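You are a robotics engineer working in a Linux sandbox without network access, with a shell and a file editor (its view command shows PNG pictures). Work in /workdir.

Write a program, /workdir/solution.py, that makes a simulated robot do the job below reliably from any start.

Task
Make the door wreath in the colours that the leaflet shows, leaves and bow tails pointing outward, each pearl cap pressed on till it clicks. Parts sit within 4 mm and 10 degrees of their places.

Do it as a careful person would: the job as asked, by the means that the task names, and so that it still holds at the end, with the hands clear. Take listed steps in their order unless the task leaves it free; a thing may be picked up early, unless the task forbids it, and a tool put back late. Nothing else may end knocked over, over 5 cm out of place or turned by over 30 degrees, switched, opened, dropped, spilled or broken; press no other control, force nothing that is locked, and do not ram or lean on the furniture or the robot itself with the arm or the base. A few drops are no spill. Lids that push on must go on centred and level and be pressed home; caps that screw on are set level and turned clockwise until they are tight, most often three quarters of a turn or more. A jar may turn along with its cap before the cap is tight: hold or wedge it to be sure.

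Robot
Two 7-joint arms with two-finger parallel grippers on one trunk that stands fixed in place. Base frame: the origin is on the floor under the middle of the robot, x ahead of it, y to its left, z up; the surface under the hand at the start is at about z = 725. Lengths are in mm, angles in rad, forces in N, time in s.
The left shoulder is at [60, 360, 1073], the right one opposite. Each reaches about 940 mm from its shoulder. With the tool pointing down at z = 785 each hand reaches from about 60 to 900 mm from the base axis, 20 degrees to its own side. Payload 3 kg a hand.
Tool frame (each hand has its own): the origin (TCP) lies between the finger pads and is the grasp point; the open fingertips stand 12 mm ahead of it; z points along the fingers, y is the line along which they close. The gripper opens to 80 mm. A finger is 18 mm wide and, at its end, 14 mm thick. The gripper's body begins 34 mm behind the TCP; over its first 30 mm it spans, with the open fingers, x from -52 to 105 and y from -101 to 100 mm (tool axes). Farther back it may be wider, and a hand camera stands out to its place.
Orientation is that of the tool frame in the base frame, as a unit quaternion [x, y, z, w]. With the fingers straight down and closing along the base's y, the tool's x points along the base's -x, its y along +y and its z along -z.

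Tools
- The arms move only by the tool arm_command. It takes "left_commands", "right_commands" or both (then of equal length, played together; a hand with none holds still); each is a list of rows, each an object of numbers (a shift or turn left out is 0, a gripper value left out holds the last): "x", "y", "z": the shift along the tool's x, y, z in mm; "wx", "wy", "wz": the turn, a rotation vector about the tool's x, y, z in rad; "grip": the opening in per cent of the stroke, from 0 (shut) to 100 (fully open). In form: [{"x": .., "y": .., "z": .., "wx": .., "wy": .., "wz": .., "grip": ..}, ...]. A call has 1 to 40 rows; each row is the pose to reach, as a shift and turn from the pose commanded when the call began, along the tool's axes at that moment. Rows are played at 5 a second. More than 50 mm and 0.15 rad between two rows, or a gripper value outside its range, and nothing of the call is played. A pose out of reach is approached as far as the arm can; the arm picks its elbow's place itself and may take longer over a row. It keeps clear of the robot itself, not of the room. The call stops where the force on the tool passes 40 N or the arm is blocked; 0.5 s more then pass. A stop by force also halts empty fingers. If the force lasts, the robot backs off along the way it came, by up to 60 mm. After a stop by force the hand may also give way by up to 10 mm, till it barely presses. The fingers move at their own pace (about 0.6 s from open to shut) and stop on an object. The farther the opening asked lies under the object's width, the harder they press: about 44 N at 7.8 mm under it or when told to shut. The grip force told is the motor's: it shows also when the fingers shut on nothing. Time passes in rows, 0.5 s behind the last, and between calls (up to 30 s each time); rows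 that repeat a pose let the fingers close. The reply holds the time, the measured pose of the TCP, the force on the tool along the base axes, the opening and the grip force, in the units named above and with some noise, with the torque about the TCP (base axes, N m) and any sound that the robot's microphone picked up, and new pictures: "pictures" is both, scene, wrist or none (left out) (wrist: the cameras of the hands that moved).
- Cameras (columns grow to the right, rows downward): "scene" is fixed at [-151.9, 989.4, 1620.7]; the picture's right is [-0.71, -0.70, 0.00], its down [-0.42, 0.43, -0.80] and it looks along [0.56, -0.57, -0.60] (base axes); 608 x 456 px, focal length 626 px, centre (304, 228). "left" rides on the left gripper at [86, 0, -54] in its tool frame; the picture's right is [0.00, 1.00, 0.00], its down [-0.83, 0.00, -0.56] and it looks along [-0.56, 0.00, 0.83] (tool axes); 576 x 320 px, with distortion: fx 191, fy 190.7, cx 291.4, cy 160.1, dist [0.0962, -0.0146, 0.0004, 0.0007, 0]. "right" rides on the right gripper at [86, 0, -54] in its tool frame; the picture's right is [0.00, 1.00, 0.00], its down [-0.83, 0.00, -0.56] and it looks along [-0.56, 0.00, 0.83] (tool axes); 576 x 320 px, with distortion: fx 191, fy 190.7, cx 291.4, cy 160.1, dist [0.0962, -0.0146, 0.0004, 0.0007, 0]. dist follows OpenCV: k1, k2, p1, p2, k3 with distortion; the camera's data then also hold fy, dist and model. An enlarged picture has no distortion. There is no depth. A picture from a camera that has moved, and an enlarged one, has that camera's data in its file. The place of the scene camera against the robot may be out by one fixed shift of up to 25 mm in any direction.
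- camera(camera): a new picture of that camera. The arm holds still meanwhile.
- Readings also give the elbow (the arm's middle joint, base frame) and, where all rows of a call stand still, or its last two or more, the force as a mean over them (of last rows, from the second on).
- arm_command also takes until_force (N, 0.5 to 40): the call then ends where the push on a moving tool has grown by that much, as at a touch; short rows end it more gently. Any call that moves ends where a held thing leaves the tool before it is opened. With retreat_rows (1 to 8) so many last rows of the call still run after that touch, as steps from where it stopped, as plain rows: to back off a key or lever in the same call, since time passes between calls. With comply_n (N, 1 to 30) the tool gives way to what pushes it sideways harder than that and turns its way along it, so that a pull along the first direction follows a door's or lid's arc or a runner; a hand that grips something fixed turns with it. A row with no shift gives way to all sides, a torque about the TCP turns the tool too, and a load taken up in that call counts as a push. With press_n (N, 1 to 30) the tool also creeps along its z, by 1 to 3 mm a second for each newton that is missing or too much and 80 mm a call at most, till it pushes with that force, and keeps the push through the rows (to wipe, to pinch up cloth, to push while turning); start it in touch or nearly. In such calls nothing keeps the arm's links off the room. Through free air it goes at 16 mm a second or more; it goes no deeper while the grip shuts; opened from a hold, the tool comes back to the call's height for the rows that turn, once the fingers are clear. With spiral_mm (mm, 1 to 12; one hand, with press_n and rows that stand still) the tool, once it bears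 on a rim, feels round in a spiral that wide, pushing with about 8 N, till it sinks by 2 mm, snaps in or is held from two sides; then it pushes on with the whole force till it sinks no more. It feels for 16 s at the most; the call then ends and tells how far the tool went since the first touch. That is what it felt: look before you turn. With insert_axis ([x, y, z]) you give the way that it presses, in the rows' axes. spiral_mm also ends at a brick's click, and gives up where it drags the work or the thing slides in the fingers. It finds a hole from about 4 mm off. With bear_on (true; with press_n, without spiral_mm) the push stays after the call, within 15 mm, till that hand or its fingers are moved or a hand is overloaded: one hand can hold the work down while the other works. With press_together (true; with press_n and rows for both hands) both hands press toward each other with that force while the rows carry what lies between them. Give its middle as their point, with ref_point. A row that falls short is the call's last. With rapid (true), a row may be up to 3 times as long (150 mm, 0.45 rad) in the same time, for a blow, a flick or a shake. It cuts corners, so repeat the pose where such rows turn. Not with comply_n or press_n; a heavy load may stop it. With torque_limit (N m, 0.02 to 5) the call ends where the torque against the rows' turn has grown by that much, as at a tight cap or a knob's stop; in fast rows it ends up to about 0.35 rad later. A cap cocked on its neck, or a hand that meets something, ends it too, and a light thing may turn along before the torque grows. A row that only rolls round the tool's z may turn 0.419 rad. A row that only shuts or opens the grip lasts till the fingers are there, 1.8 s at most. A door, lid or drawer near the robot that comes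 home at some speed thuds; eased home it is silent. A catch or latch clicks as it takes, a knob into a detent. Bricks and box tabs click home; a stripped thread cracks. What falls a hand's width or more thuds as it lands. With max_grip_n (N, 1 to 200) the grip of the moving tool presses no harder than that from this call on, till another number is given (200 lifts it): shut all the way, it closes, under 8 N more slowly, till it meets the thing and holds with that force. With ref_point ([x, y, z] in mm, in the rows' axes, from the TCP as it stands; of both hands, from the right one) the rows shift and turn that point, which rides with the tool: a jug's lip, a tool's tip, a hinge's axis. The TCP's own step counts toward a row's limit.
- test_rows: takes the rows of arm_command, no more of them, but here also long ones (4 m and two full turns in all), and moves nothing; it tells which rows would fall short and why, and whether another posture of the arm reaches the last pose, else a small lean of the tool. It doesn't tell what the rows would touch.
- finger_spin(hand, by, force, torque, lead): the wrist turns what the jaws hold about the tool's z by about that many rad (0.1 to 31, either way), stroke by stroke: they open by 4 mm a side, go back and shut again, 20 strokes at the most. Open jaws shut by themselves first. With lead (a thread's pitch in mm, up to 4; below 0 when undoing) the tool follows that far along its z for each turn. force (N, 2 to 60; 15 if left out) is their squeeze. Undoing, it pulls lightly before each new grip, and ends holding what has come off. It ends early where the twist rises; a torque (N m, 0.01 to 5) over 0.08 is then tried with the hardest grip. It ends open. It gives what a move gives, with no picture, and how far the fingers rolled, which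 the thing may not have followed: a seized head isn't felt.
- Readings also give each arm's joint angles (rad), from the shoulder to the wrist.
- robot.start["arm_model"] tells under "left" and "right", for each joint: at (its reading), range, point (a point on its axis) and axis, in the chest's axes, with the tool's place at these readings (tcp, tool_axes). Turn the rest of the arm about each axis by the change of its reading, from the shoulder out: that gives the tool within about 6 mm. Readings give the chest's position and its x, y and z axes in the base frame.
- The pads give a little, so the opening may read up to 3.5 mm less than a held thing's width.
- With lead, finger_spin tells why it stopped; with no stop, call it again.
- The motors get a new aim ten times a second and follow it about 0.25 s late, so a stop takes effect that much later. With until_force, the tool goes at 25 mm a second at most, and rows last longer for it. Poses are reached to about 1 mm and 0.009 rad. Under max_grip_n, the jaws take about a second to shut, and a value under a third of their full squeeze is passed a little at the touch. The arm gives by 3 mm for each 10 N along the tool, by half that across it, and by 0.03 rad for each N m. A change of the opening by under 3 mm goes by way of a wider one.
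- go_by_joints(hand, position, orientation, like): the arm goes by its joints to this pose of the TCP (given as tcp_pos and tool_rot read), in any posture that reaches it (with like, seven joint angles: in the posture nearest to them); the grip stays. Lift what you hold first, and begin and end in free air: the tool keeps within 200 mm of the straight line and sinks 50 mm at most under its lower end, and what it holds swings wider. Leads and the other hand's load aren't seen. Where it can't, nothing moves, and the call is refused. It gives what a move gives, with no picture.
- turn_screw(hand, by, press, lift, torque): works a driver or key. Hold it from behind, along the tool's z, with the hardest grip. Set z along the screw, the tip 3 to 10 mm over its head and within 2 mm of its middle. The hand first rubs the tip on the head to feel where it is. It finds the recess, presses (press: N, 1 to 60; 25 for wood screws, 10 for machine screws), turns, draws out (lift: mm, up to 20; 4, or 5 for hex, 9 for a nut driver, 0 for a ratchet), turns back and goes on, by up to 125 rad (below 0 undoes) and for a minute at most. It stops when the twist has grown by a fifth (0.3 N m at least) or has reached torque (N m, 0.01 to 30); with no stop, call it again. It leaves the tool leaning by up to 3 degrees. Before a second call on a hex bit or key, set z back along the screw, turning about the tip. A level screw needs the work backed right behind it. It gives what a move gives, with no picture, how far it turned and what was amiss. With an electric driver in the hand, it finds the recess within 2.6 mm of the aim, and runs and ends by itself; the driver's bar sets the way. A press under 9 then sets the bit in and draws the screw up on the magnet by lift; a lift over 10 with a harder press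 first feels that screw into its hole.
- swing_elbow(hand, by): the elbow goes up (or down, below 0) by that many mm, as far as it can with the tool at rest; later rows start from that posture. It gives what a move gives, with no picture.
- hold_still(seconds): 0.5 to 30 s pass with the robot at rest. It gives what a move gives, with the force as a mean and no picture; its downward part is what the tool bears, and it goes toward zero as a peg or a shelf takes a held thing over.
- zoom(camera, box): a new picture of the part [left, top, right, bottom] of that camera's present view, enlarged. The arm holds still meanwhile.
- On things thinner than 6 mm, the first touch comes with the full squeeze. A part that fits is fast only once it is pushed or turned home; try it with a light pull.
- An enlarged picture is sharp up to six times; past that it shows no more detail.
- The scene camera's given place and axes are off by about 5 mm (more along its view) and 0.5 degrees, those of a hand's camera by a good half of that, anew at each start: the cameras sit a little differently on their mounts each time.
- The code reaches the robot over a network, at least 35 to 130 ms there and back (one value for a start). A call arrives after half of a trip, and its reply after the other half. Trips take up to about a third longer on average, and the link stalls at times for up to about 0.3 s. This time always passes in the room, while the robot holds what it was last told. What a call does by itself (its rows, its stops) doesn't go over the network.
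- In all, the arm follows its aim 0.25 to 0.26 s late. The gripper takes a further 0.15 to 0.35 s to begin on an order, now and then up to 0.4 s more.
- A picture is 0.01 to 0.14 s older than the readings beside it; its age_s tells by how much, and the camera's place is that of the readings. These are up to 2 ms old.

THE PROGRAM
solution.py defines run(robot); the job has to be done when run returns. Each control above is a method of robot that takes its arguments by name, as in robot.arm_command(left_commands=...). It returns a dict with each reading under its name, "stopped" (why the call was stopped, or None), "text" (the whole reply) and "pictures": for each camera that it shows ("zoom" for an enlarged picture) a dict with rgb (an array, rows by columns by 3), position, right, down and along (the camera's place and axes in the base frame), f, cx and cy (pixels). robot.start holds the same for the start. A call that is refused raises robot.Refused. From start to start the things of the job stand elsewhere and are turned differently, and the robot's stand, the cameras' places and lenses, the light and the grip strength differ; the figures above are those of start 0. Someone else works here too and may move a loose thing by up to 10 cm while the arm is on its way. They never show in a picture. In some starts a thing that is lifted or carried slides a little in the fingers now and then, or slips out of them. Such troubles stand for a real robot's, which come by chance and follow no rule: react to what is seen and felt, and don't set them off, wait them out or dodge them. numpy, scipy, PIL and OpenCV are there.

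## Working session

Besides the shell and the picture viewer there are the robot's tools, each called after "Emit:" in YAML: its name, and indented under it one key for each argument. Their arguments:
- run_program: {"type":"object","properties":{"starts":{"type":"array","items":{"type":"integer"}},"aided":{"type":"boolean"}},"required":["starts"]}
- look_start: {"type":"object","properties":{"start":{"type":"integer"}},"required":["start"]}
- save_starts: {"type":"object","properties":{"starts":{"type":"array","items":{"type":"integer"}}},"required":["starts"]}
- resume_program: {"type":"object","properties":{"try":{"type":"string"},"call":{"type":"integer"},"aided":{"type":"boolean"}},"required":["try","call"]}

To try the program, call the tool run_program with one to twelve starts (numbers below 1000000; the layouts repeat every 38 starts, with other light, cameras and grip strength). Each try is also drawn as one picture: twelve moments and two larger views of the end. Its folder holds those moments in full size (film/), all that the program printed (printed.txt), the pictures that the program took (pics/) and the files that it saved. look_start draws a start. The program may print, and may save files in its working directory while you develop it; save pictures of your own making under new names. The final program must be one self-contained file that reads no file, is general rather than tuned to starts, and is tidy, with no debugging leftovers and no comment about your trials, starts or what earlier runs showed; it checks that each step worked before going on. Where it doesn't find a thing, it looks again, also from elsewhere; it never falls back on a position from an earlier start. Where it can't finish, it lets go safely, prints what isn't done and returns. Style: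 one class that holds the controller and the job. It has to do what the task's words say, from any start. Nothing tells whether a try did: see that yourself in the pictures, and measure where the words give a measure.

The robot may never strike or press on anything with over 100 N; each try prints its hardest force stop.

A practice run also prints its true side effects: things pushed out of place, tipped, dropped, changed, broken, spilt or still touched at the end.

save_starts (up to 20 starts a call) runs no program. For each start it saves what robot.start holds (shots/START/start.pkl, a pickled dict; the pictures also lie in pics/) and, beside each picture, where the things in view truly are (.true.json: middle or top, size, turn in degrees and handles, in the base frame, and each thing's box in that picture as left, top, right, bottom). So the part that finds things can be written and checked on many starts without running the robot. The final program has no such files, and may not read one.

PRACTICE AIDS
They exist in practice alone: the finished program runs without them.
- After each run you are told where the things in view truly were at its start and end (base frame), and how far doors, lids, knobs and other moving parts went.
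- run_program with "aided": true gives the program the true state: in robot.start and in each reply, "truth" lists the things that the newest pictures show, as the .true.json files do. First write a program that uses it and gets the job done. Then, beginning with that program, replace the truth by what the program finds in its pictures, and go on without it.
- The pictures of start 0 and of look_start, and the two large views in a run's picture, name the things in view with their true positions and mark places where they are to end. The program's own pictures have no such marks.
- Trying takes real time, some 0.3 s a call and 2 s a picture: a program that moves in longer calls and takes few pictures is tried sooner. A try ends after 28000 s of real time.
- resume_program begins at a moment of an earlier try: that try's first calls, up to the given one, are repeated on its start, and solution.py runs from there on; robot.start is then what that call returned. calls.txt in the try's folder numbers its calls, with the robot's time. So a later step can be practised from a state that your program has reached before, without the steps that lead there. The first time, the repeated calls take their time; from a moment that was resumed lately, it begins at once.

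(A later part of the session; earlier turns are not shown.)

Emit:
run_program:
  starts: [9,10,14,17,18,19,20,23]
  aided: true

```text
start 9: the program ran to its end; ended at 2331 s after 1461 calls; force stops 0; side effects: none; picture: runs/028_start9/film.png
truly, at the start (base frame, mm): wreath ring middle [657.0, 131.0, 741.0], turned -90.0 degrees; pink blossom middle [892.0, 550.0, 733.0], turned 131.0 degrees; leaf sprig middle [765.0, -56.0, 738.0], turned -64.0 degrees; yellow blossom middle [619.0, 375.0, 741.0], turned -167.0 degrees; leaf sprig middle [562.0, -302.0, 741.0], turned 135.0 degrees; purple blossom middle [822.0, 465.0, 733.0], turned -2.0 degrees; leaf sprig middle [520.0, -20.0, 740.0], turned 156.0 degrees; purple blossom middle [611.0, 457.0, 741.0], turned -12.0 degrees; leaf sprig middle [422.0, 88.0, 733.0], turned -10.0 degrees; yellow blossom middle [723.0, 322.0, 741.0], turned 117.0 degrees; leaf sprig middle [770.0, -148.0, 737.0], turned 42.0 degrees; pink blossom middle [418.0, 318.0, 733.0], turned 19.0 degrees; leaf sprig middle [548.0, -410.0, 733.0], turned -158.0 degrees; ribbon bow middle [773.0, -232.0, 748.0], turned -175.0 degrees; pearl cap middle [457.0, 381.0, 734.0], turned 117.0 degrees; pearl cap middle [559.0, 656.0, 734.0], turned 25.0 degrees
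truly, at the end (base frame, mm): wreath ring middle [681.0, 105.0, 741.0], turned -92.0 degrees; pink blossom middle [603.0, 30.0, 747.0], turned 117.0 degrees; leaf sprig middle [645.0, 223.0, 752.0], turned 11.0 degrees; yellow blossom middle [693.0, 202.0, 747.0], turned -165.0 degrees; leaf sprig middle [637.0, -8.0, 752.0], turned 165.0 degrees; purple blossom middle [756.0, 60.0, 747.0], turned -148.0 degrees; leaf sprig middle [744.0, 196.0, 752.0], turned -41.0 degrees; purple blossom middle [758.0, 146.0, 747.0], turned -36.0 degrees; leaf sprig middle [562.0, 161.0, 752.0], turned 62.0 degrees; yellow blossom middle [686.0, 8.0, 747.0], turned 161.0 degrees; leaf sprig middle [558.0, 59.0, 752.0], turned 114.0 degrees; pink blossom middle [607.0, 187.0, 747.0], turned 6.0 degrees; leaf sprig middle [738.0, 11.0, 752.0], turned -144.0 degrees; ribbon bow middle [551.0, 111.0, 754.0], turned -92.0 degrees; pearl cap middle [577.0, 199.0, 734.0], turned 107.0 degrees; pearl cap middle [686.0, 8.0, 759.0], turned -59.0 degrees
green leaf: dropped on purpose
yellow blossom: dropped on purpose
purple blossom: dropped on purpose
white pearl: dropped on purpose
white pearl: it doesn't seem to be home
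white pearl: dropped on purpose
white pearl: the grip is 0 mm wide
white pearl: dropped on purpose
white pearl: dropped on purpose
white pearl: it isn't where it was
white pearl: no hand can take it
white pearl: no hand can take it
white pearl: no hand can take it
white pearl: no hand can take it
white pearl: no hand can take it
white pearl: no hand can take it
white pearl: no hand can take it
white pearl: no hand can take it
white pearl: no hand can take it
white pearl: no hand can take it
white pearl: no hand can take it
white pearl: no hand can take it
white pearl: no hand can take it
white pearl: no hand can take it
white pearl: no hand can take it
white pearl: no hand can take it
white pearl: no hand can take it
white pearl: no hand can take it
white pearl: no hand can take it
white pearl: no hand can take it
white pearl: no hand can take it
white pearl: no hand can take it
white pearl: no hand can take it
Not done: white pearl

start 10: the program ran to its end; ended at 2528 s after 1469 calls; force stops 0; side effects: none; picture: runs/028_start10/film.png
truly, at the start (base frame, mm): wreath ring middle [493.0, 138.0, 741.0], turned 103.0 degrees; pink blossom middle [619.0, 671.0, 733.0], turned -57.0 degrees; leaf sprig middle [768.0, -73.0, 739.0], turned -99.0 degrees; yellow blossom middle [512.0, 651.0, 733.0], turned 27.0 degrees; leaf sprig middle [819.0, -144.0, 733.0], turned 131.0 degrees; purple blossom middle [765.0, 408.0, 741.0], turned 101.0 degrees; leaf sprig middle [434.0, -78.0, 733.0], turned -177.0 degrees; purple blossom middle [642.0, 415.0, 741.0], turned 117.0 degrees; leaf sprig middle [574.0, -90.0, 741.0], turned 57.0 degrees; yellow blossom middle [797.0, 208.0, 733.0], turned 89.0 degrees; leaf sprig middle [338.0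, -90.0, 733.0], turned 49.0 degrees; pink blossom middle [409.0, 477.0, 733.0], turned -134.0 degrees; leaf sprig middle [761.0, 64.0, 733.0], turned 2.0 degrees; ribbon bow middle [909.0, -194.0, 740.0], turned 163.0 degrees; pearl cap middle [400.0, 410.0, 734.0], turned 162.0 degrees; pearl cap middle [615.0, 328.0, 742.0], turned 138.0 degrees
truly, at the end (base frame, mm): wreath ring middle [487.0, 134.0, 741.0], turned 103.0 degrees; pink blossom middle [579.0, 74.0, 747.0], turned -98.0 degrees; leaf sprig middle [593.0, 210.0, 752.0], turned -52.0 degrees; yellow blossom middle [458.0, 227.0, 747.0], turned -65.0 degrees; leaf sprig middle [499.0, 255.0, 754.0], turned 0.0 degrees; purple blossom middle [403.0, 159.0, 747.0], turned 47.0 degrees; leaf sprig middle [551.0, 30.0, 752.0], turned -154.0 degrees; purple blossom middle [451.0, 86.0, 742.0], turned 112.0 degrees; leaf sprig middle [408.0, 210.0, 752.0], turned 51.0 degrees; yellow blossom middle [501.0, 37.0, 747.0], turned 30.0 degrees; leaf sprig middle [449.0, 30.0, 752.0], turned 154.0 degrees; pink blossom middle [544.0, 226.0, 747.0], turned -136.0 degrees; leaf sprig middle [616.0, 110.0, 752.0], turned -103.0 degrees; ribbon bow middle [614.0, 162.0, 754.0], turned 103.0 degrees; pearl cap middle [516.0, 251.0, 748.0], turned 94.0 degrees; pearl cap middle [500.0, 37.0, 759.0], turned 93.0 degrees
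green leaf: dropped on purpose
yellow blossom: dropped on purpose
purple blossom: dropped on purpose
purple blossom: it slipped in the fingers
purple blossom: no hand can take it
purple blossom: no hand can take it
purple blossom: no hand can take it
purple blossom: no hand can take it
purple blossom: no hand can take it
purple blossom: no hand can take it
purple blossom: no hand can take it
purple blossom: no hand can take it
purple blossom: no hand can take it
purple blossom: no hand can take it
purple blossom: no hand can take it
purple blossom: no hand can take it
white pearl: it slipped in the fingers
white pearl: dropped on purpose
white pearl: dropped on purpose
white pearl: the grip is 0 mm wide
white pearl: dropped on purpose
white pearl: no hand can take it
white pearl: no hand can take it
white pearl: the grip is 0 mm wide
white pearl: no hand can take it
white pearl: no hand can take it
white pearl: no hand can take it
white pearl: no hand can take it
white pearl: no hand can take it
white pearl: no hand can take it
white pearl: no hand can take it
white pearl: no hand can take it
white pearl: no hand can take it
white pearl: no hand can take it
white pearl: no hand can take it
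white pearl: no hand can take it
purple blossom: no hand can take it
purple blossom: no hand can take it
purple blossom: no hand can take it
purple blossom: no hand can take it
purple blossom: no hand can take it
purple blossom: no hand can take it
purple blossom: no hand can take it
purple blossom: no hand can take it
purple blossom: no hand can take it
purple blossom: no hand can take it
purple blossom: no hand can take it
purple blossom: no hand can take it
white pearl: no hand can take it
white pearl: no hand can take it
white pearl: no hand can take it
white pearl: no hand can take it
white pearl: no hand can take it
white pearl: no hand can take it
white pearl: no hand can take it
white pearl: no hand can take it
white pearl: no hand can take it
white pearl: no hand can take it
white pearl: no hand can take it
white pearl: no hand can take it
Not done: purple blossom, white pearl, white pearl

start 14: the program ran to its end; ended at 2482 s after 1510 calls; force stops 0; side effects: none; picture: runs/028_start14/film.png
truly, at the start (base frame, mm): wreath ring middle [537.0, 133.0, 741.0], turned 92.0 degrees; pink blossom middle [837.0, 412.0, 733.0], turned -132.0 degrees; leaf sprig middle [739.0, 99.0, 733.0], turned 178.0 degrees; yellow blossom middle [623.0, 658.0, 733.0], turned -11.0 degrees; leaf sprig middle [686.0, -176.0, 748.0], turned -143.0 degrees; purple blossom middle [747.0, 326.0, 741.0], turned 88.0 degrees; leaf sprig middle [706.0, -392.0, 733.0], turned -166.0 degrees; purple blossom middle [771.0, 589.0, 738.0], turned -13.0 degrees; leaf sprig middle [821.0, -250.0, 733.0], turned -9.0 degrees; yellow blossom middle [650.0, 493.0, 741.0], turned -146.0 degrees; leaf sprig middle [851.0, -169.0, 733.0], turned -141.0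 degrees; pink blossom middle [803.0, 250.0, 733.0], turned -2.0 degrees; leaf sprig middle [727.0, -55.0, 739.0], turned -37.0 degrees; ribbon bow middle [568.0, -234.0, 748.0], turned 29.0 degrees; pearl cap middle [469.0, 288.0, 734.0], turned 76.0 degrees; pearl cap middle [400.0, 534.0, 734.0], turned -86.0 degrees
truly, at the end (base frame, mm): wreath ring middle [532.0, 131.0, 741.0], turned 92.0 degrees; pink blossom middle [606.0, 211.0, 747.0], turned 85.0 degrees; leaf sprig middle [577.0, 16.0, 752.0], turned -165.0 degrees; yellow blossom middle [527.0, 32.0, 747.0], turned -97.0 degrees; leaf sprig middle [468.0, 220.0, 752.0], turned 41.0 degrees; purple blossom middle [458.0, 83.0, 747.0], turned 88.0 degrees; leaf sprig middle [476.0, 35.0, 752.0], turned 144.0 degrees; purple blossom middle [454.0, 170.0, 747.0], turned -144.0 degrees; leaf sprig middle [566.0, 247.0, 752.0], turned -10.0 degrees; yellow blossom middle [520.0, 227.0, 747.0], turned 165.0 degrees; leaf sprig middle [655.0, 83.0, 752.0], turned -113.0 degrees; pink blossom middle [612.0, 55.0, 747.0], turned 9.0 degrees; leaf sprig middle [650.0, 186.0, 752.0], turned -62.0 degrees; ribbon bow middle [662.0, 136.0, 754.0], turned 92.0 degrees; pearl cap middle [611.0, 55.0, 759.0], turned 90.0 degrees; pearl cap middle [605.0, 211.0, 759.0], turned -52.0 degrees
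green leaf: dropped on purpose
pink blossom: dropped on purpose
purple blossom: dropped on purpose
white pearl: dropped on purpose
white pearl: dropped on purpose
white pearl: dropped on purpose
white pearl: dropped on purpose
white pearl: the grip is 0 mm wide
white pearl: the grip is 0 mm wide
white pearl: it isn't where it was
white pearl: the grip is 0 mm wide
white pearl: dropped on purpose
The wreath is done.

start 17: the program ran to its end; ended at 3945 s after 2748 calls; force stops 0; side effects: none; picture: runs/028_start17/film.png
truly, at the start (base frame, mm): wreath ring middle [627.0, 136.0, 741.0], turned -92.0 degrees; pink blossom middle [412.0, 366.0, 733.0], turned -86.0 degrees; leaf sprig middle [663.0, -76.0, 746.0], turned 20.0 degrees; yellow blossom middle [573.0, 324.0, 741.0], turned -19.0 degrees; leaf sprig middle [663.0, -419.0, 733.0], turned 118.0 degrees; purple blossom middle [864.0, 391.0, 733.0], turned -38.0 degrees; leaf sprig middle [888.0, -249.0, 733.0], turned -79.0 degrees; purple blossom middle [627.0, 511.0, 741.0], turned 78.0 degrees; leaf sprig middle [654.0, -198.0, 741.0], turned 65.0 degrees; yellow blossom middle [785.0, 498.0, 738.0], turned -147.0 degrees; leaf sprig middle [560.0, -43.0, 741.0], turned 94.0 degrees; pink blossom middle [683.0, 345.0, 741.0], turned 169.0 degrees; leaf sprig middle [531.0, -335.0, 733.0], turned 136.0 degrees; ribbon bow middle [764.0, -385.0, 740.0], turned -59.0 degrees; pearl cap middle [620.0, 594.0, 734.0], turned 28.0 degrees; pearl cap middle [682.0, 668.0, 734.0], turned 144.0 degrees
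truly, at the end (base frame, mm): wreath ring middle [621.0, 140.0, 741.0], turned -91.0 degrees; pink blossom middle [547.0, 220.0, 747.0], turned 127.0 degrees; leaf sprig middle [502.0, 195.0, 752.0], turned 63.0 degrees; yellow blossom middle [627.0, 42.0, 747.0], turned -79.0 degrees; leaf sprig middle [584.0, 257.0, 752.0], turned 11.0 degrees; purple blossom middle [699.0, 182.0, 747.0], turned 85.0 degrees; leaf sprig middle [683.0, 232.0, 752.0], turned -40.0 degrees; purple blossom middle [697.0, 95.0, 747.0], turned 93.0 degrees; leaf sprig middle [578.0, 26.0, 752.0], turned 166.0 degrees; yellow blossom middle [632.0, 238.0, 747.0], turned -165.0 degrees; leaf sprig middle [500.0, 92.0, 752.0], turned 115.0 degrees; pink blossom middle [543.0, 64.0, 747.0], turned 110.0 degrees; leaf sprig middle [679.0, 46.0, 752.0], turned -143.0 degrees; ribbon bow middle [491.0, 144.0, 754.0], turned -91.0 degrees; pearl cap middle [543.0, 64.0, 759.0], turned 1.0 degrees; pearl cap middle [696.0, 96.0, 759.0], turned 135.0 degrees
green leaf: dropped on purpose
pink blossom: it slipped in the fingers
pink blossom: dropped on purpose
pink blossom: the grip is 0 mm wide
purple blossom: dropped on purpose
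purple blossom: it slipped in the fingers
white pearl: dropped on purpose
white pearl: dropped on purpose
white pearl: it isn't where it was
white pearl: it slipped in the fingers
white pearl: dropped on purpose
white pearl: it isn't where it was
white pearl: it isn't where it was
white pearl: it isn't where it was
white pearl: it isn't where it was
white pearl: none is in sight
white pearl: it isn't where it was
white pearl: it isn't where it was
white pearl: none is in sight
white pearl: it isn't where it was
white pearl: it isn't where it was
white pearl: none is in sight
white pearl: it isn't where it was
white pearl: none is in sight
white pearl: it isn't where it was
white pearl: it isn't where it was
white pearl: it isn't where it was
white pearl: it isn't where it was
white pearl: it isn't where it was
white pearl: it isn't where it was
white pearl: it isn't where it was
white pearl: it isn't where it was
white pearl: it isn't where it was
white pearl: it isn't where it was
white pearl: it isn't where it was
Not done: white pearl

start 18: the program ran to its end; ended at 2252 s after 1429 calls; force stops 0; side effects: none; picture: runs/028_start18/film.png
truly, at the start (base frame, mm): wreath ring middle [603.0, 146.0, 741.0], turned -83.0 degrees; pink blossom middle [582.0, 439.0, 741.0], turned 95.0 degrees; leaf sprig middle [667.0, -415.0, 733.0], turned -91.0 degrees; yellow blossom middle [786.0, 658.0, 733.0], turned -113.0 degrees; leaf sprig middle [468.0, -90.0, 733.0], turned -100.0 degrees; purple blossom middle [822.0, 561.0, 733.0], turned -74.0 degrees; leaf sprig middle [608.0, -48.0, 741.0], turned 83.0 degrees; purple blossom middle [755.0, 344.0, 741.0], turned 174.0 degrees; leaf sprig middle [719.0, -169.0, 746.0], turned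 -137.0 degrees; yellow blossom middle [698.0, 436.0, 741.0], turned 154.0 degrees; leaf sprig middle [866.0, -345.0, 733.0], turned -6.0 degrees; pink blossom middle [918.0, 404.0, 733.0], turned -126.0 degrees; leaf sprig middle [690.0, -53.0, 748.0], turned 160.0 degrees; ribbon bow middle [798.0, -174.0, 748.0], turned 72.0 degrees; pearl cap middle [540.0, 501.0, 742.0], turned 93.0 degrees; pearl cap middle [402.0, 510.0, 734.0], turned 167.0 degrees
truly, at the end (base frame, mm): wreath ring middle [585.0, 183.0, 741.0], turned -84.0 degrees; pink blossom middle [502.0, 253.0, 747.0], turned -104.0 degrees; leaf sprig middle [636.0, 282.0, 752.0], turned -33.0 degrees; yellow blossom middle [604.0, 87.0, 747.0], turned 168.0 degrees; leaf sprig middle [654.0, 97.0, 752.0], turned -136.0 degrees; purple blossom middle [666.0, 148.0, 747.0], turned -140.0 degrees; leaf sprig middle [470.0, 120.0, 752.0], turned 122.0 degrees; purple blossom middle [657.0, 234.0, 747.0], turned 153.0 degrees; leaf sprig middle [557.0, 64.0, 752.0], turned 173.0 degrees; yellow blossom middle [584.0, 282.0, 747.0], turned 142.0 degrees; leaf sprig middle [460.0, 222.0, 752.0], turned 70.0 degrees; pink blossom middle [517.0, 98.0, 747.0], turned 178.0 degrees; leaf sprig middle [533.0, 294.0, 752.0], turned 19.0 degrees; ribbon bow middle [456.0, 171.0, 754.0], turned -84.0 degrees; pearl cap middle [666.0, 148.0, 759.0], turned 124.0 degrees; pearl cap middle [501.0, 253.0, 759.0], turned 105.0 degrees
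green leaf: dropped on purpose
pink blossom: dropped on purpose
yellow blossom: dropped on purpose
white pearl: dropped on purpose
white pearl: dropped on purpose
white pearl: dropped on purpose
white pearl: it doesn't seem to be home
white pearl: dropped on purpose
white pearl: dropped on purpose
white pearl: it isn't where it was
The wreath is done.

start 19: the program ran to its end; ended at 2518 s after 1489 calls; force stops 0; side effects: none; picture: runs/028_start19/film.png
truly, at the start (base frame, mm): wreath ring middle [715.0, 86.0, 741.0], turned -91.0 degrees; pink blossom middle [847.0, 271.0, 735.0], turned 74.0 degrees; leaf sprig middle [701.0, -380.0, 740.0], turned -152.0 degrees; yellow blossom middle [610.0, 590.0, 733.0], turned 83.0 degrees; leaf sprig middle [745.0, -212.0, 741.0], turned -69.0 degrees; purple blossom middle [502.0, 100.0, 733.0], turned 144.0 degrees; leaf sprig middle [839.0, -298.0, 738.0], turned -126.0 degrees; purple blossom middle [741.0, 531.0, 740.0], turned -45.0 degrees; leaf sprig middle [512.0, -19.0, 733.0], turned 52.0 degrees; yellow blossom middle [916.0, 389.0, 733.0], turned 130.0 degrees; leaf sprig middle [635.0, -360.0, 741.0], turned -170.0 degrees; pink blossom middle [464.0, 333.0, 733.0], turned -54.0 degrees; leaf sprig middle [784.0, -80.0, 733.0], turned -97.0 degrees; ribbon bow middle [613.0, -268.0, 748.0], turned 82.0 degrees; pearl cap middle [782.0, 234.0, 734.0], turned -175.0 degrees; pearl cap middle [635.0, 517.0, 742.0], turned -93.0 degrees
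truly, at the end (base frame, mm): wreath ring middle [737.0, 81.0, 741.0], turned -94.0 degrees; pink blossom middle [656.0, 8.0, 747.0], turned 47.0 degrees; leaf sprig middle [804.0, 170.0, 752.0], turned -42.0 degrees; yellow blossom middle [753.0, 179.0, 747.0], turned 75.0 degrees; leaf sprig middle [614.0, 38.0, 752.0], turned 112.0 degrees; purple blossom middle [817.0, 121.0, 747.0], turned 82.0 degrees; leaf sprig middle [792.0, -14.0, 752.0], turned -145.0 degrees; purple blossom middle [811.0, 33.0, 747.0], turned -88.0 degrees; leaf sprig middle [621.0, 141.0, 752.0], turned 61.0 degrees; yellow blossom middle [740.0, -17.0, 747.0], turned 38.0 degrees; leaf sprig middle [705.0, 200.0, 752.0], turned 9.0 degrees; pink blossom middle [667.0, 165.0, 747.0], turned -56.0 degrees; leaf sprig middle [690.0, -31.0, 752.0], turned 163.0 degrees; ribbon bow middle [608.0, 90.0, 754.0], turned -93.0 degrees; pearl cap middle [752.0, 178.0, 759.0], turned 141.0 degrees; pearl cap middle [817.0, 120.0, 759.0], turned 112.0 degrees
green leaf: dropped on purpose
yellow blossom: it isn't where it was
yellow blossom: it isn't where it was
yellow blossom: dropped on purpose
purple blossom: dropped on purpose
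purple blossom: the grip is 13 mm wide
purple blossom: the grip is 0 mm wide
white pearl: dropped on purpose
white pearl: dropped on purpose
white pearl: dropped on purpose
white pearl: dropped on purpose
white pearl: dropped on purpose
The wreath is done.

start 20: the program ran to its end; ended at 2567 s after 1569 calls; force stops 0; side effects: none; picture: runs/028_start20/film.png
truly, at the start (base frame, mm): wreath ring middle [658.0, 31.0, 741.0], turned -90.0 degrees; pink blossom middle [373.0, 254.0, 733.0], turned -135.0 degrees; leaf sprig middle [602.0, -489.0, 733.0], turned -168.0 degrees; yellow blossom middle [664.0, 490.0, 738.0], turned 108.0 degrees; leaf sprig middle [599.0, -280.0, 747.0], turned -50.0 degrees; purple blossom middle [889.0, 260.0, 733.0], turned 9.0 degrees; leaf sprig middle [767.0, -466.0, 733.0], turned -138.0 degrees; purple blossom middle [519.0, 287.0, 741.0], turned -4.0 degrees; leaf sprig middle [881.0, -300.0, 733.0], turned 1.0 degrees; yellow blossom middle [695.0, 304.0, 741.0], turned -104.0 degrees; leaf sprig middle [786.0, -158.0, 740.0], turned 105.0 degrees; pink blossom middle [696.0, 214.0, 741.0], turned 60.0 degrees; leaf sprig middle [515.0, -275.0, 737.0], turned -17.0 degrees; ribbon bow middle [579.0, -371.0, 748.0], turned 61.0 degrees; pearl cap middle [762.0, 291.0, 742.0], turned 32.0 degrees; pearl cap middle [849.0, 517.0, 734.0], turned 103.0 degrees
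truly, at the end (base frame, mm): wreath ring middle [648.0, 69.0, 741.0], turned -92.0 degrees; pink blossom middle [570.0, -7.0, 747.0], turned -132.0 degrees; leaf sprig middle [526.0, 22.0, 752.0], turned 114.0 degrees; yellow blossom middle [660.0, 167.0, 747.0], turned 17.0 degrees; leaf sprig middle [605.0, -45.0, 752.0], turned 165.0 degrees; purple blossom middle [723.0, 24.0, 747.0], turned -28.0 degrees; leaf sprig middle [705.0, -25.0, 752.0], turned -143.0 degrees; purple blossom middle [727.0, 111.0, 747.0], turned 39.0 degrees; leaf sprig middle [530.0, 125.0, 752.0], turned 62.0 degrees; yellow blossom middle [653.0, -29.0, 747.0], turned -139.0 degrees; leaf sprig middle [711.0, 160.0, 752.0], turned -40.0 degrees; pink blossom middle [575.0, 150.0, 747.0], turned 67.0 degrees; leaf sprig middle [612.0, 186.0, 752.0], turned 11.0 degrees; ribbon bow middle [519.0, 73.0, 754.0], turned -92.0 degrees; pearl cap middle [660.0, 167.0, 759.0], turned 5.0 degrees; pearl cap middle [723.0, 24.0, 759.0], turned -67.0 degrees
green leaf: the grip is 0 mm wide
green leaf: dropped on purpose
yellow blossom: dropped on purpose
purple blossom: dropped on purpose
white pearl: dropped on purpose
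white pearl: the grip is 0 mm wide
white pearl: dropped on purpose
white pearl: the grip is 0 mm wide
white pearl: dropped on purpose
white pearl: dropped on purpose
white pearl: it doesn't seem to be home
white pearl: dropped on purpose
The wreath is done.

start 23: the program ran to its end; ended at 3473 s after 2544 calls; force stops 0; side effects: none; picture: runs/028_start23/film.png
truly, at the start (base frame, mm): wreath ring middle [543.0, 34.0, 741.0], turned -77.0 degrees; pink blossom middle [882.0, 297.0, 733.0], turned -133.0 degrees; leaf sprig middle [571.0, -446.0, 733.0], turned 87.0 degrees; yellow blossom middle [818.0, 475.0, 741.0], turned 100.0 degrees; leaf sprig middle [661.0, -343.0, 741.0], turned 135.0 degrees; purple blossom middle [704.0, 280.0, 741.0], turned -8.0 degrees; leaf sprig middle [862.0, -273.0, 737.0], turned 176.0 degrees; purple blossom middle [706.0, 579.0, 733.0], turned -70.0 degrees; leaf sprig middle [584.0, -197.0, 740.0], turned 110.0 degrees; yellow blossom middle [553.0, 358.0, 737.0], turned 50.0 degrees; leaf sprig middle [764.0, 17.0, 733.0], turned 162.0 degrees; pink blossom middle [848.0, 7.0, 733.0], turned -89.0 degrees; leaf sprig middle [727.0, -521.0, 733.0], turned 117.0 degrees; ribbon bow middle [542.0, -282.0, 735.0], turned -104.0 degrees; pearl cap middle [536.0, 530.0, 734.0], turned -20.0 degrees; pearl cap middle [707.0, 422.0, 742.0], turned 55.0 degrees
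truly, at the end (base frame, mm): wreath ring middle [574.0, 45.0, 741.0], turned -78.0 degrees; pink blossom middle [515.0, -46.0, 747.0], turned -176.0 degrees; leaf sprig middle [614.0, 149.0, 752.0], turned -27.0 degrees; yellow blossom middle [563.0, 143.0, 747.0], turned 29.0 degrees; leaf sprig middle [467.0, -29.0, 752.0], turned 127.0 degrees; purple blossom middle [658.0, 19.0, 747.0], turned -14.0 degrees; leaf sprig middle [445.0, 72.0, 752.0], turned 76.0 degrees; purple blossom middle [640.0, 104.0, 747.0], turned -83.0 degrees; leaf sprig middle [558.0, -75.0, 752.0], turned 179.0 degrees; yellow blossom middle [603.0, -48.0, 747.0], turned 54.0 degrees; leaf sprig middle [652.0, -32.0, 752.0], turned -130.0 degrees; pink blossom middle [483.0, 107.0, 747.0], turned -156.0 degrees; leaf sprig middle [511.0, 151.0, 752.0], turned 25.0 degrees; ribbon bow middle [447.0, 19.0, 754.0], turned -78.0 degrees; pearl cap middle [640.0, 104.0, 759.0], turned -80.0 degrees; pearl cap middle [483.0, 107.0, 759.0], turned 167.0 degrees
green leaf: dropped on purpose
green leaf: it slipped in the fingers
green leaf: it slipped in the fingers
yellow blossom: dropped on purpose
purple blossom: dropped on purpose
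white pearl: dropped on purpose
white pearl: dropped on purpose
white pearl: dropped on purpose
white pearl: dropped on purpose
white pearl: none is in sight
white pearl: it isn't where it was
white pearl: it isn't where it was
white pearl: none is in sight
white pearl: it isn't where it was
white pearl: it isn't where it was
white pearl: none is in sight
white pearl: it isn't where it was
white pearl: it isn't where it was
white pearl: none is in sight
white pearl: it isn't where it was
white pearl: it isn't where it was
white pearl: none is in sight
white pearl: it isn't where it was
white pearl: it isn't where it was
white pearl: none is in sight
white pearl: it isn't where it was
white pearl: it isn't where it was
white pearl: none is in sight
white pearl: it isn't where it was
white pearl: it isn't where it was
white pearl: none is in sight
white pearl: it isn't where it was
white pearl: it isn't where it was
Not done: white pearl
```

```bash
cd /workdir; cp -r dev/src dev/src_028; cat > dev/sd.sh <<'E'
python dev/sm.py "$@" | sed -e "s/dropped on purpose/D/g; s/ SURVEY/ S/g; s/it isn't where it was/GONE/g; s/no hand can take it/NOHAND/g; s/the grip is/grip/g; s/ H[0-9]*:[.0-9/]*//g" | tr '|' '\n' | grep -E "plain|D|RING|GONE|!" | cut -c1-130 | awk '/GONE|NOHAND|none is/{n++; if(n>2) next} !/GONE|NOHAND|none is/{n=0} {print}'
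E
bash dev/sd.sh 028/9 028/10 028/17 028/23 | grep -v "^ *gre"
```

```text
028_start9 17 plain; #1461 clearing the hands True clock 2331 cpu 156 rss 310
 yel #438 l4 yellow,636,57,745,r74,54 !#451 D 
 yel S NONE RING5.0/35.0 R79:.59 
 pur #623 l6 purple,736,77,744,r73,48 !#636 D 
 whi #763 r2  !#777 D 
 whi S #831 r2 ipp !#856 it doesn't seem to be home 
 whi #882 l-2 pearl,576,203,734,r135,0 !#895 D 
 whi S #949 rRELAY c6.9 t10/10 !#959 grip 0 mm wide 
 whi #997 l-6  !#1009 D 
 whi #1114 l4 pearl,701,5,759,r106,6 !#1126 D 
 whi L177:.23 L178:.38 L179:.29 !#1213 GONE 
 whi S NONE !#1271 NOHAND 
028_start10 12 plain; #1469 clearing the hands True clock 2528 cpu 299 rss 314
 yel #384 l-4 yellow,531,42,761,r101,59 !#397 D 
 pur #504 l-6 purple,450,94,743,r73,45 !#517 D 
 pur S #571 lRELAY c14.2 t45/35 !#581 it slipped in the fingers 
 pur NONE !#666 NOHAND 
 pur NONE !#672 NOHAND 
 whi #767 lRELAY c12.6 t19/30 !#777 it slipped in the fingers 
 whi S #831 l4  !#843 D 
 whi #929 l2 pearl,530,236,756,r102,41 !#943 D 
 whi S #997 lRELAY c9.5 t22/47 !#1005 grip 0 mm wide 
 whi #1039 l6 pearl,436,132,734,r65,130 !#1051 D 
 whi S NONE NONE NONE !#1112 NOHAND 
 whi NONE NONE NONE !#1118 NOHAND 
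 whi #1124 lRELAY c5.4 t23/45 !#1132 grip 0 mm wide 
 whi NONE NONE NONE !#1214 NOHAND 
 whi NONE !#1220 NOHAND 
028_start17 13 plain; #2748 clearing the hands True clock 3945 cpu 225 rss 316
 pin #349 l2 Q#357 !#360 it slipped in the fingers 
 pin #439 l-2 pinkb,548,247,744,r127,47,yellow,573,324,741,r190,0 !#452 D 
 pin S #506 rRELAY c14.3 t22/22 !#516 grip 0 mm wide 
 pur #604 l6 purple,749,45,733,r168,180 !#617 D 
 pur #770 l6 Q#779 !#782 it slipped in the fingers 
 whi #890 r4  !#905 D 
 whi #1049 l-4  !#1061 D 
 whi S L154:.00 L155:.00 L156:.47 !#1118 GONE 
 whi #1200 l-4 <thud> Q#1208 !#1211 it slipped in the fingers 
 whi #1293 l-4  !#1305 D 
 whi L197:.23 L198:.18 L199:.22 !#1439 GONE 
 whi S !#1492 GONE 
028_start23 12 plain; #2544 clearing the hands True clock 3473 cpu 203 rss 312
 yel #585 l-4 yellow,541,104,744,r73,50 !#598 D 
 pur #745 l-6 purple,648,110,737,r142,17 !#757 D 
 whi #838 l-4  !#850 D 
 whi #961 l4  !#973 D 
 whi #1056 l-2 pearl,577,72,734,r61,79 !#1068 D 
 whi S NONE RING7.0/35.0 
 whi #1190 l-6  !#1202 D 
 whi !#1277 none is in sight 
 whi S L181:.32 L182:.20 L183:.34 !#1333 GONE 
```

```bash
cd /workdir; ls dev dev/src runs | head -120; wc -l dev/src/*
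```

```text
dev:
build.py
col.py
collect.py
dr.sh
e1.py
e2.py
e3.py
ed.py
fit0.py
fitbow.py
fitleaf.py
fitpearl.py
he13.npy
he13left.npy
he13right.npy
kin0.py
lay.py
lib0.py
lib1.py
m1.png
m2.png
meas.py
meas2.py
mk_drag.py
mock.py
mont.py
off.py
ov.py
resume.py
ringba.py
ringba2.py
ringba3.py
sd.sh
sm.py
sol010.py
sol026.py
src
src_012
src_013
src_014
src_015
src_017
src_025
src_026
src_028
stat.py
t1.py
t_22.py
t_22b.py
t_22c.py
t_30.py
t_bow.py
t_cam.py
t_cnt.py
t_dr.py
t_far.py
t_floor.py
t_held.py
t_held2.py
t_hit.py
t_hover.py
t_leaf.py
t_lf.py
t_map.py
t_mem.py
t_part.py
t_pearl.py
t_plan.py
t_ref.py
t_rel.py
t_roll.py
t_unc.py
t_vote.py
t_vote2.py
t_wb.py
tr.sh
trace.py
why.py

dev/src:
a_head.py
a_init.py
b_motion.py
c_vision.py
d_plan.py
e_job.py

runs:
003_start1
004_start3
005_start13
006_start13
007_start13
008_start13
009_start13
010_start1
010_start11
010_start19
010_start20
010_start23
010_start27
010_start30
010_start32
010_start34
010_start35
010_start5
010_start9
011_start1
011_start11
011_start19
011_start27
011_start30
011_start34
011_start35
011_start9
012_start0
012_start13
012_start22
012_start7
  269 dev/src/a_head.py
   22 dev/src/a_init.py
  321 dev/src/b_motion.py
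  434 dev/src/c_vision.py
  199 dev/src/d_plan.py
  510 dev/src/e_job.py
 1755 total
```

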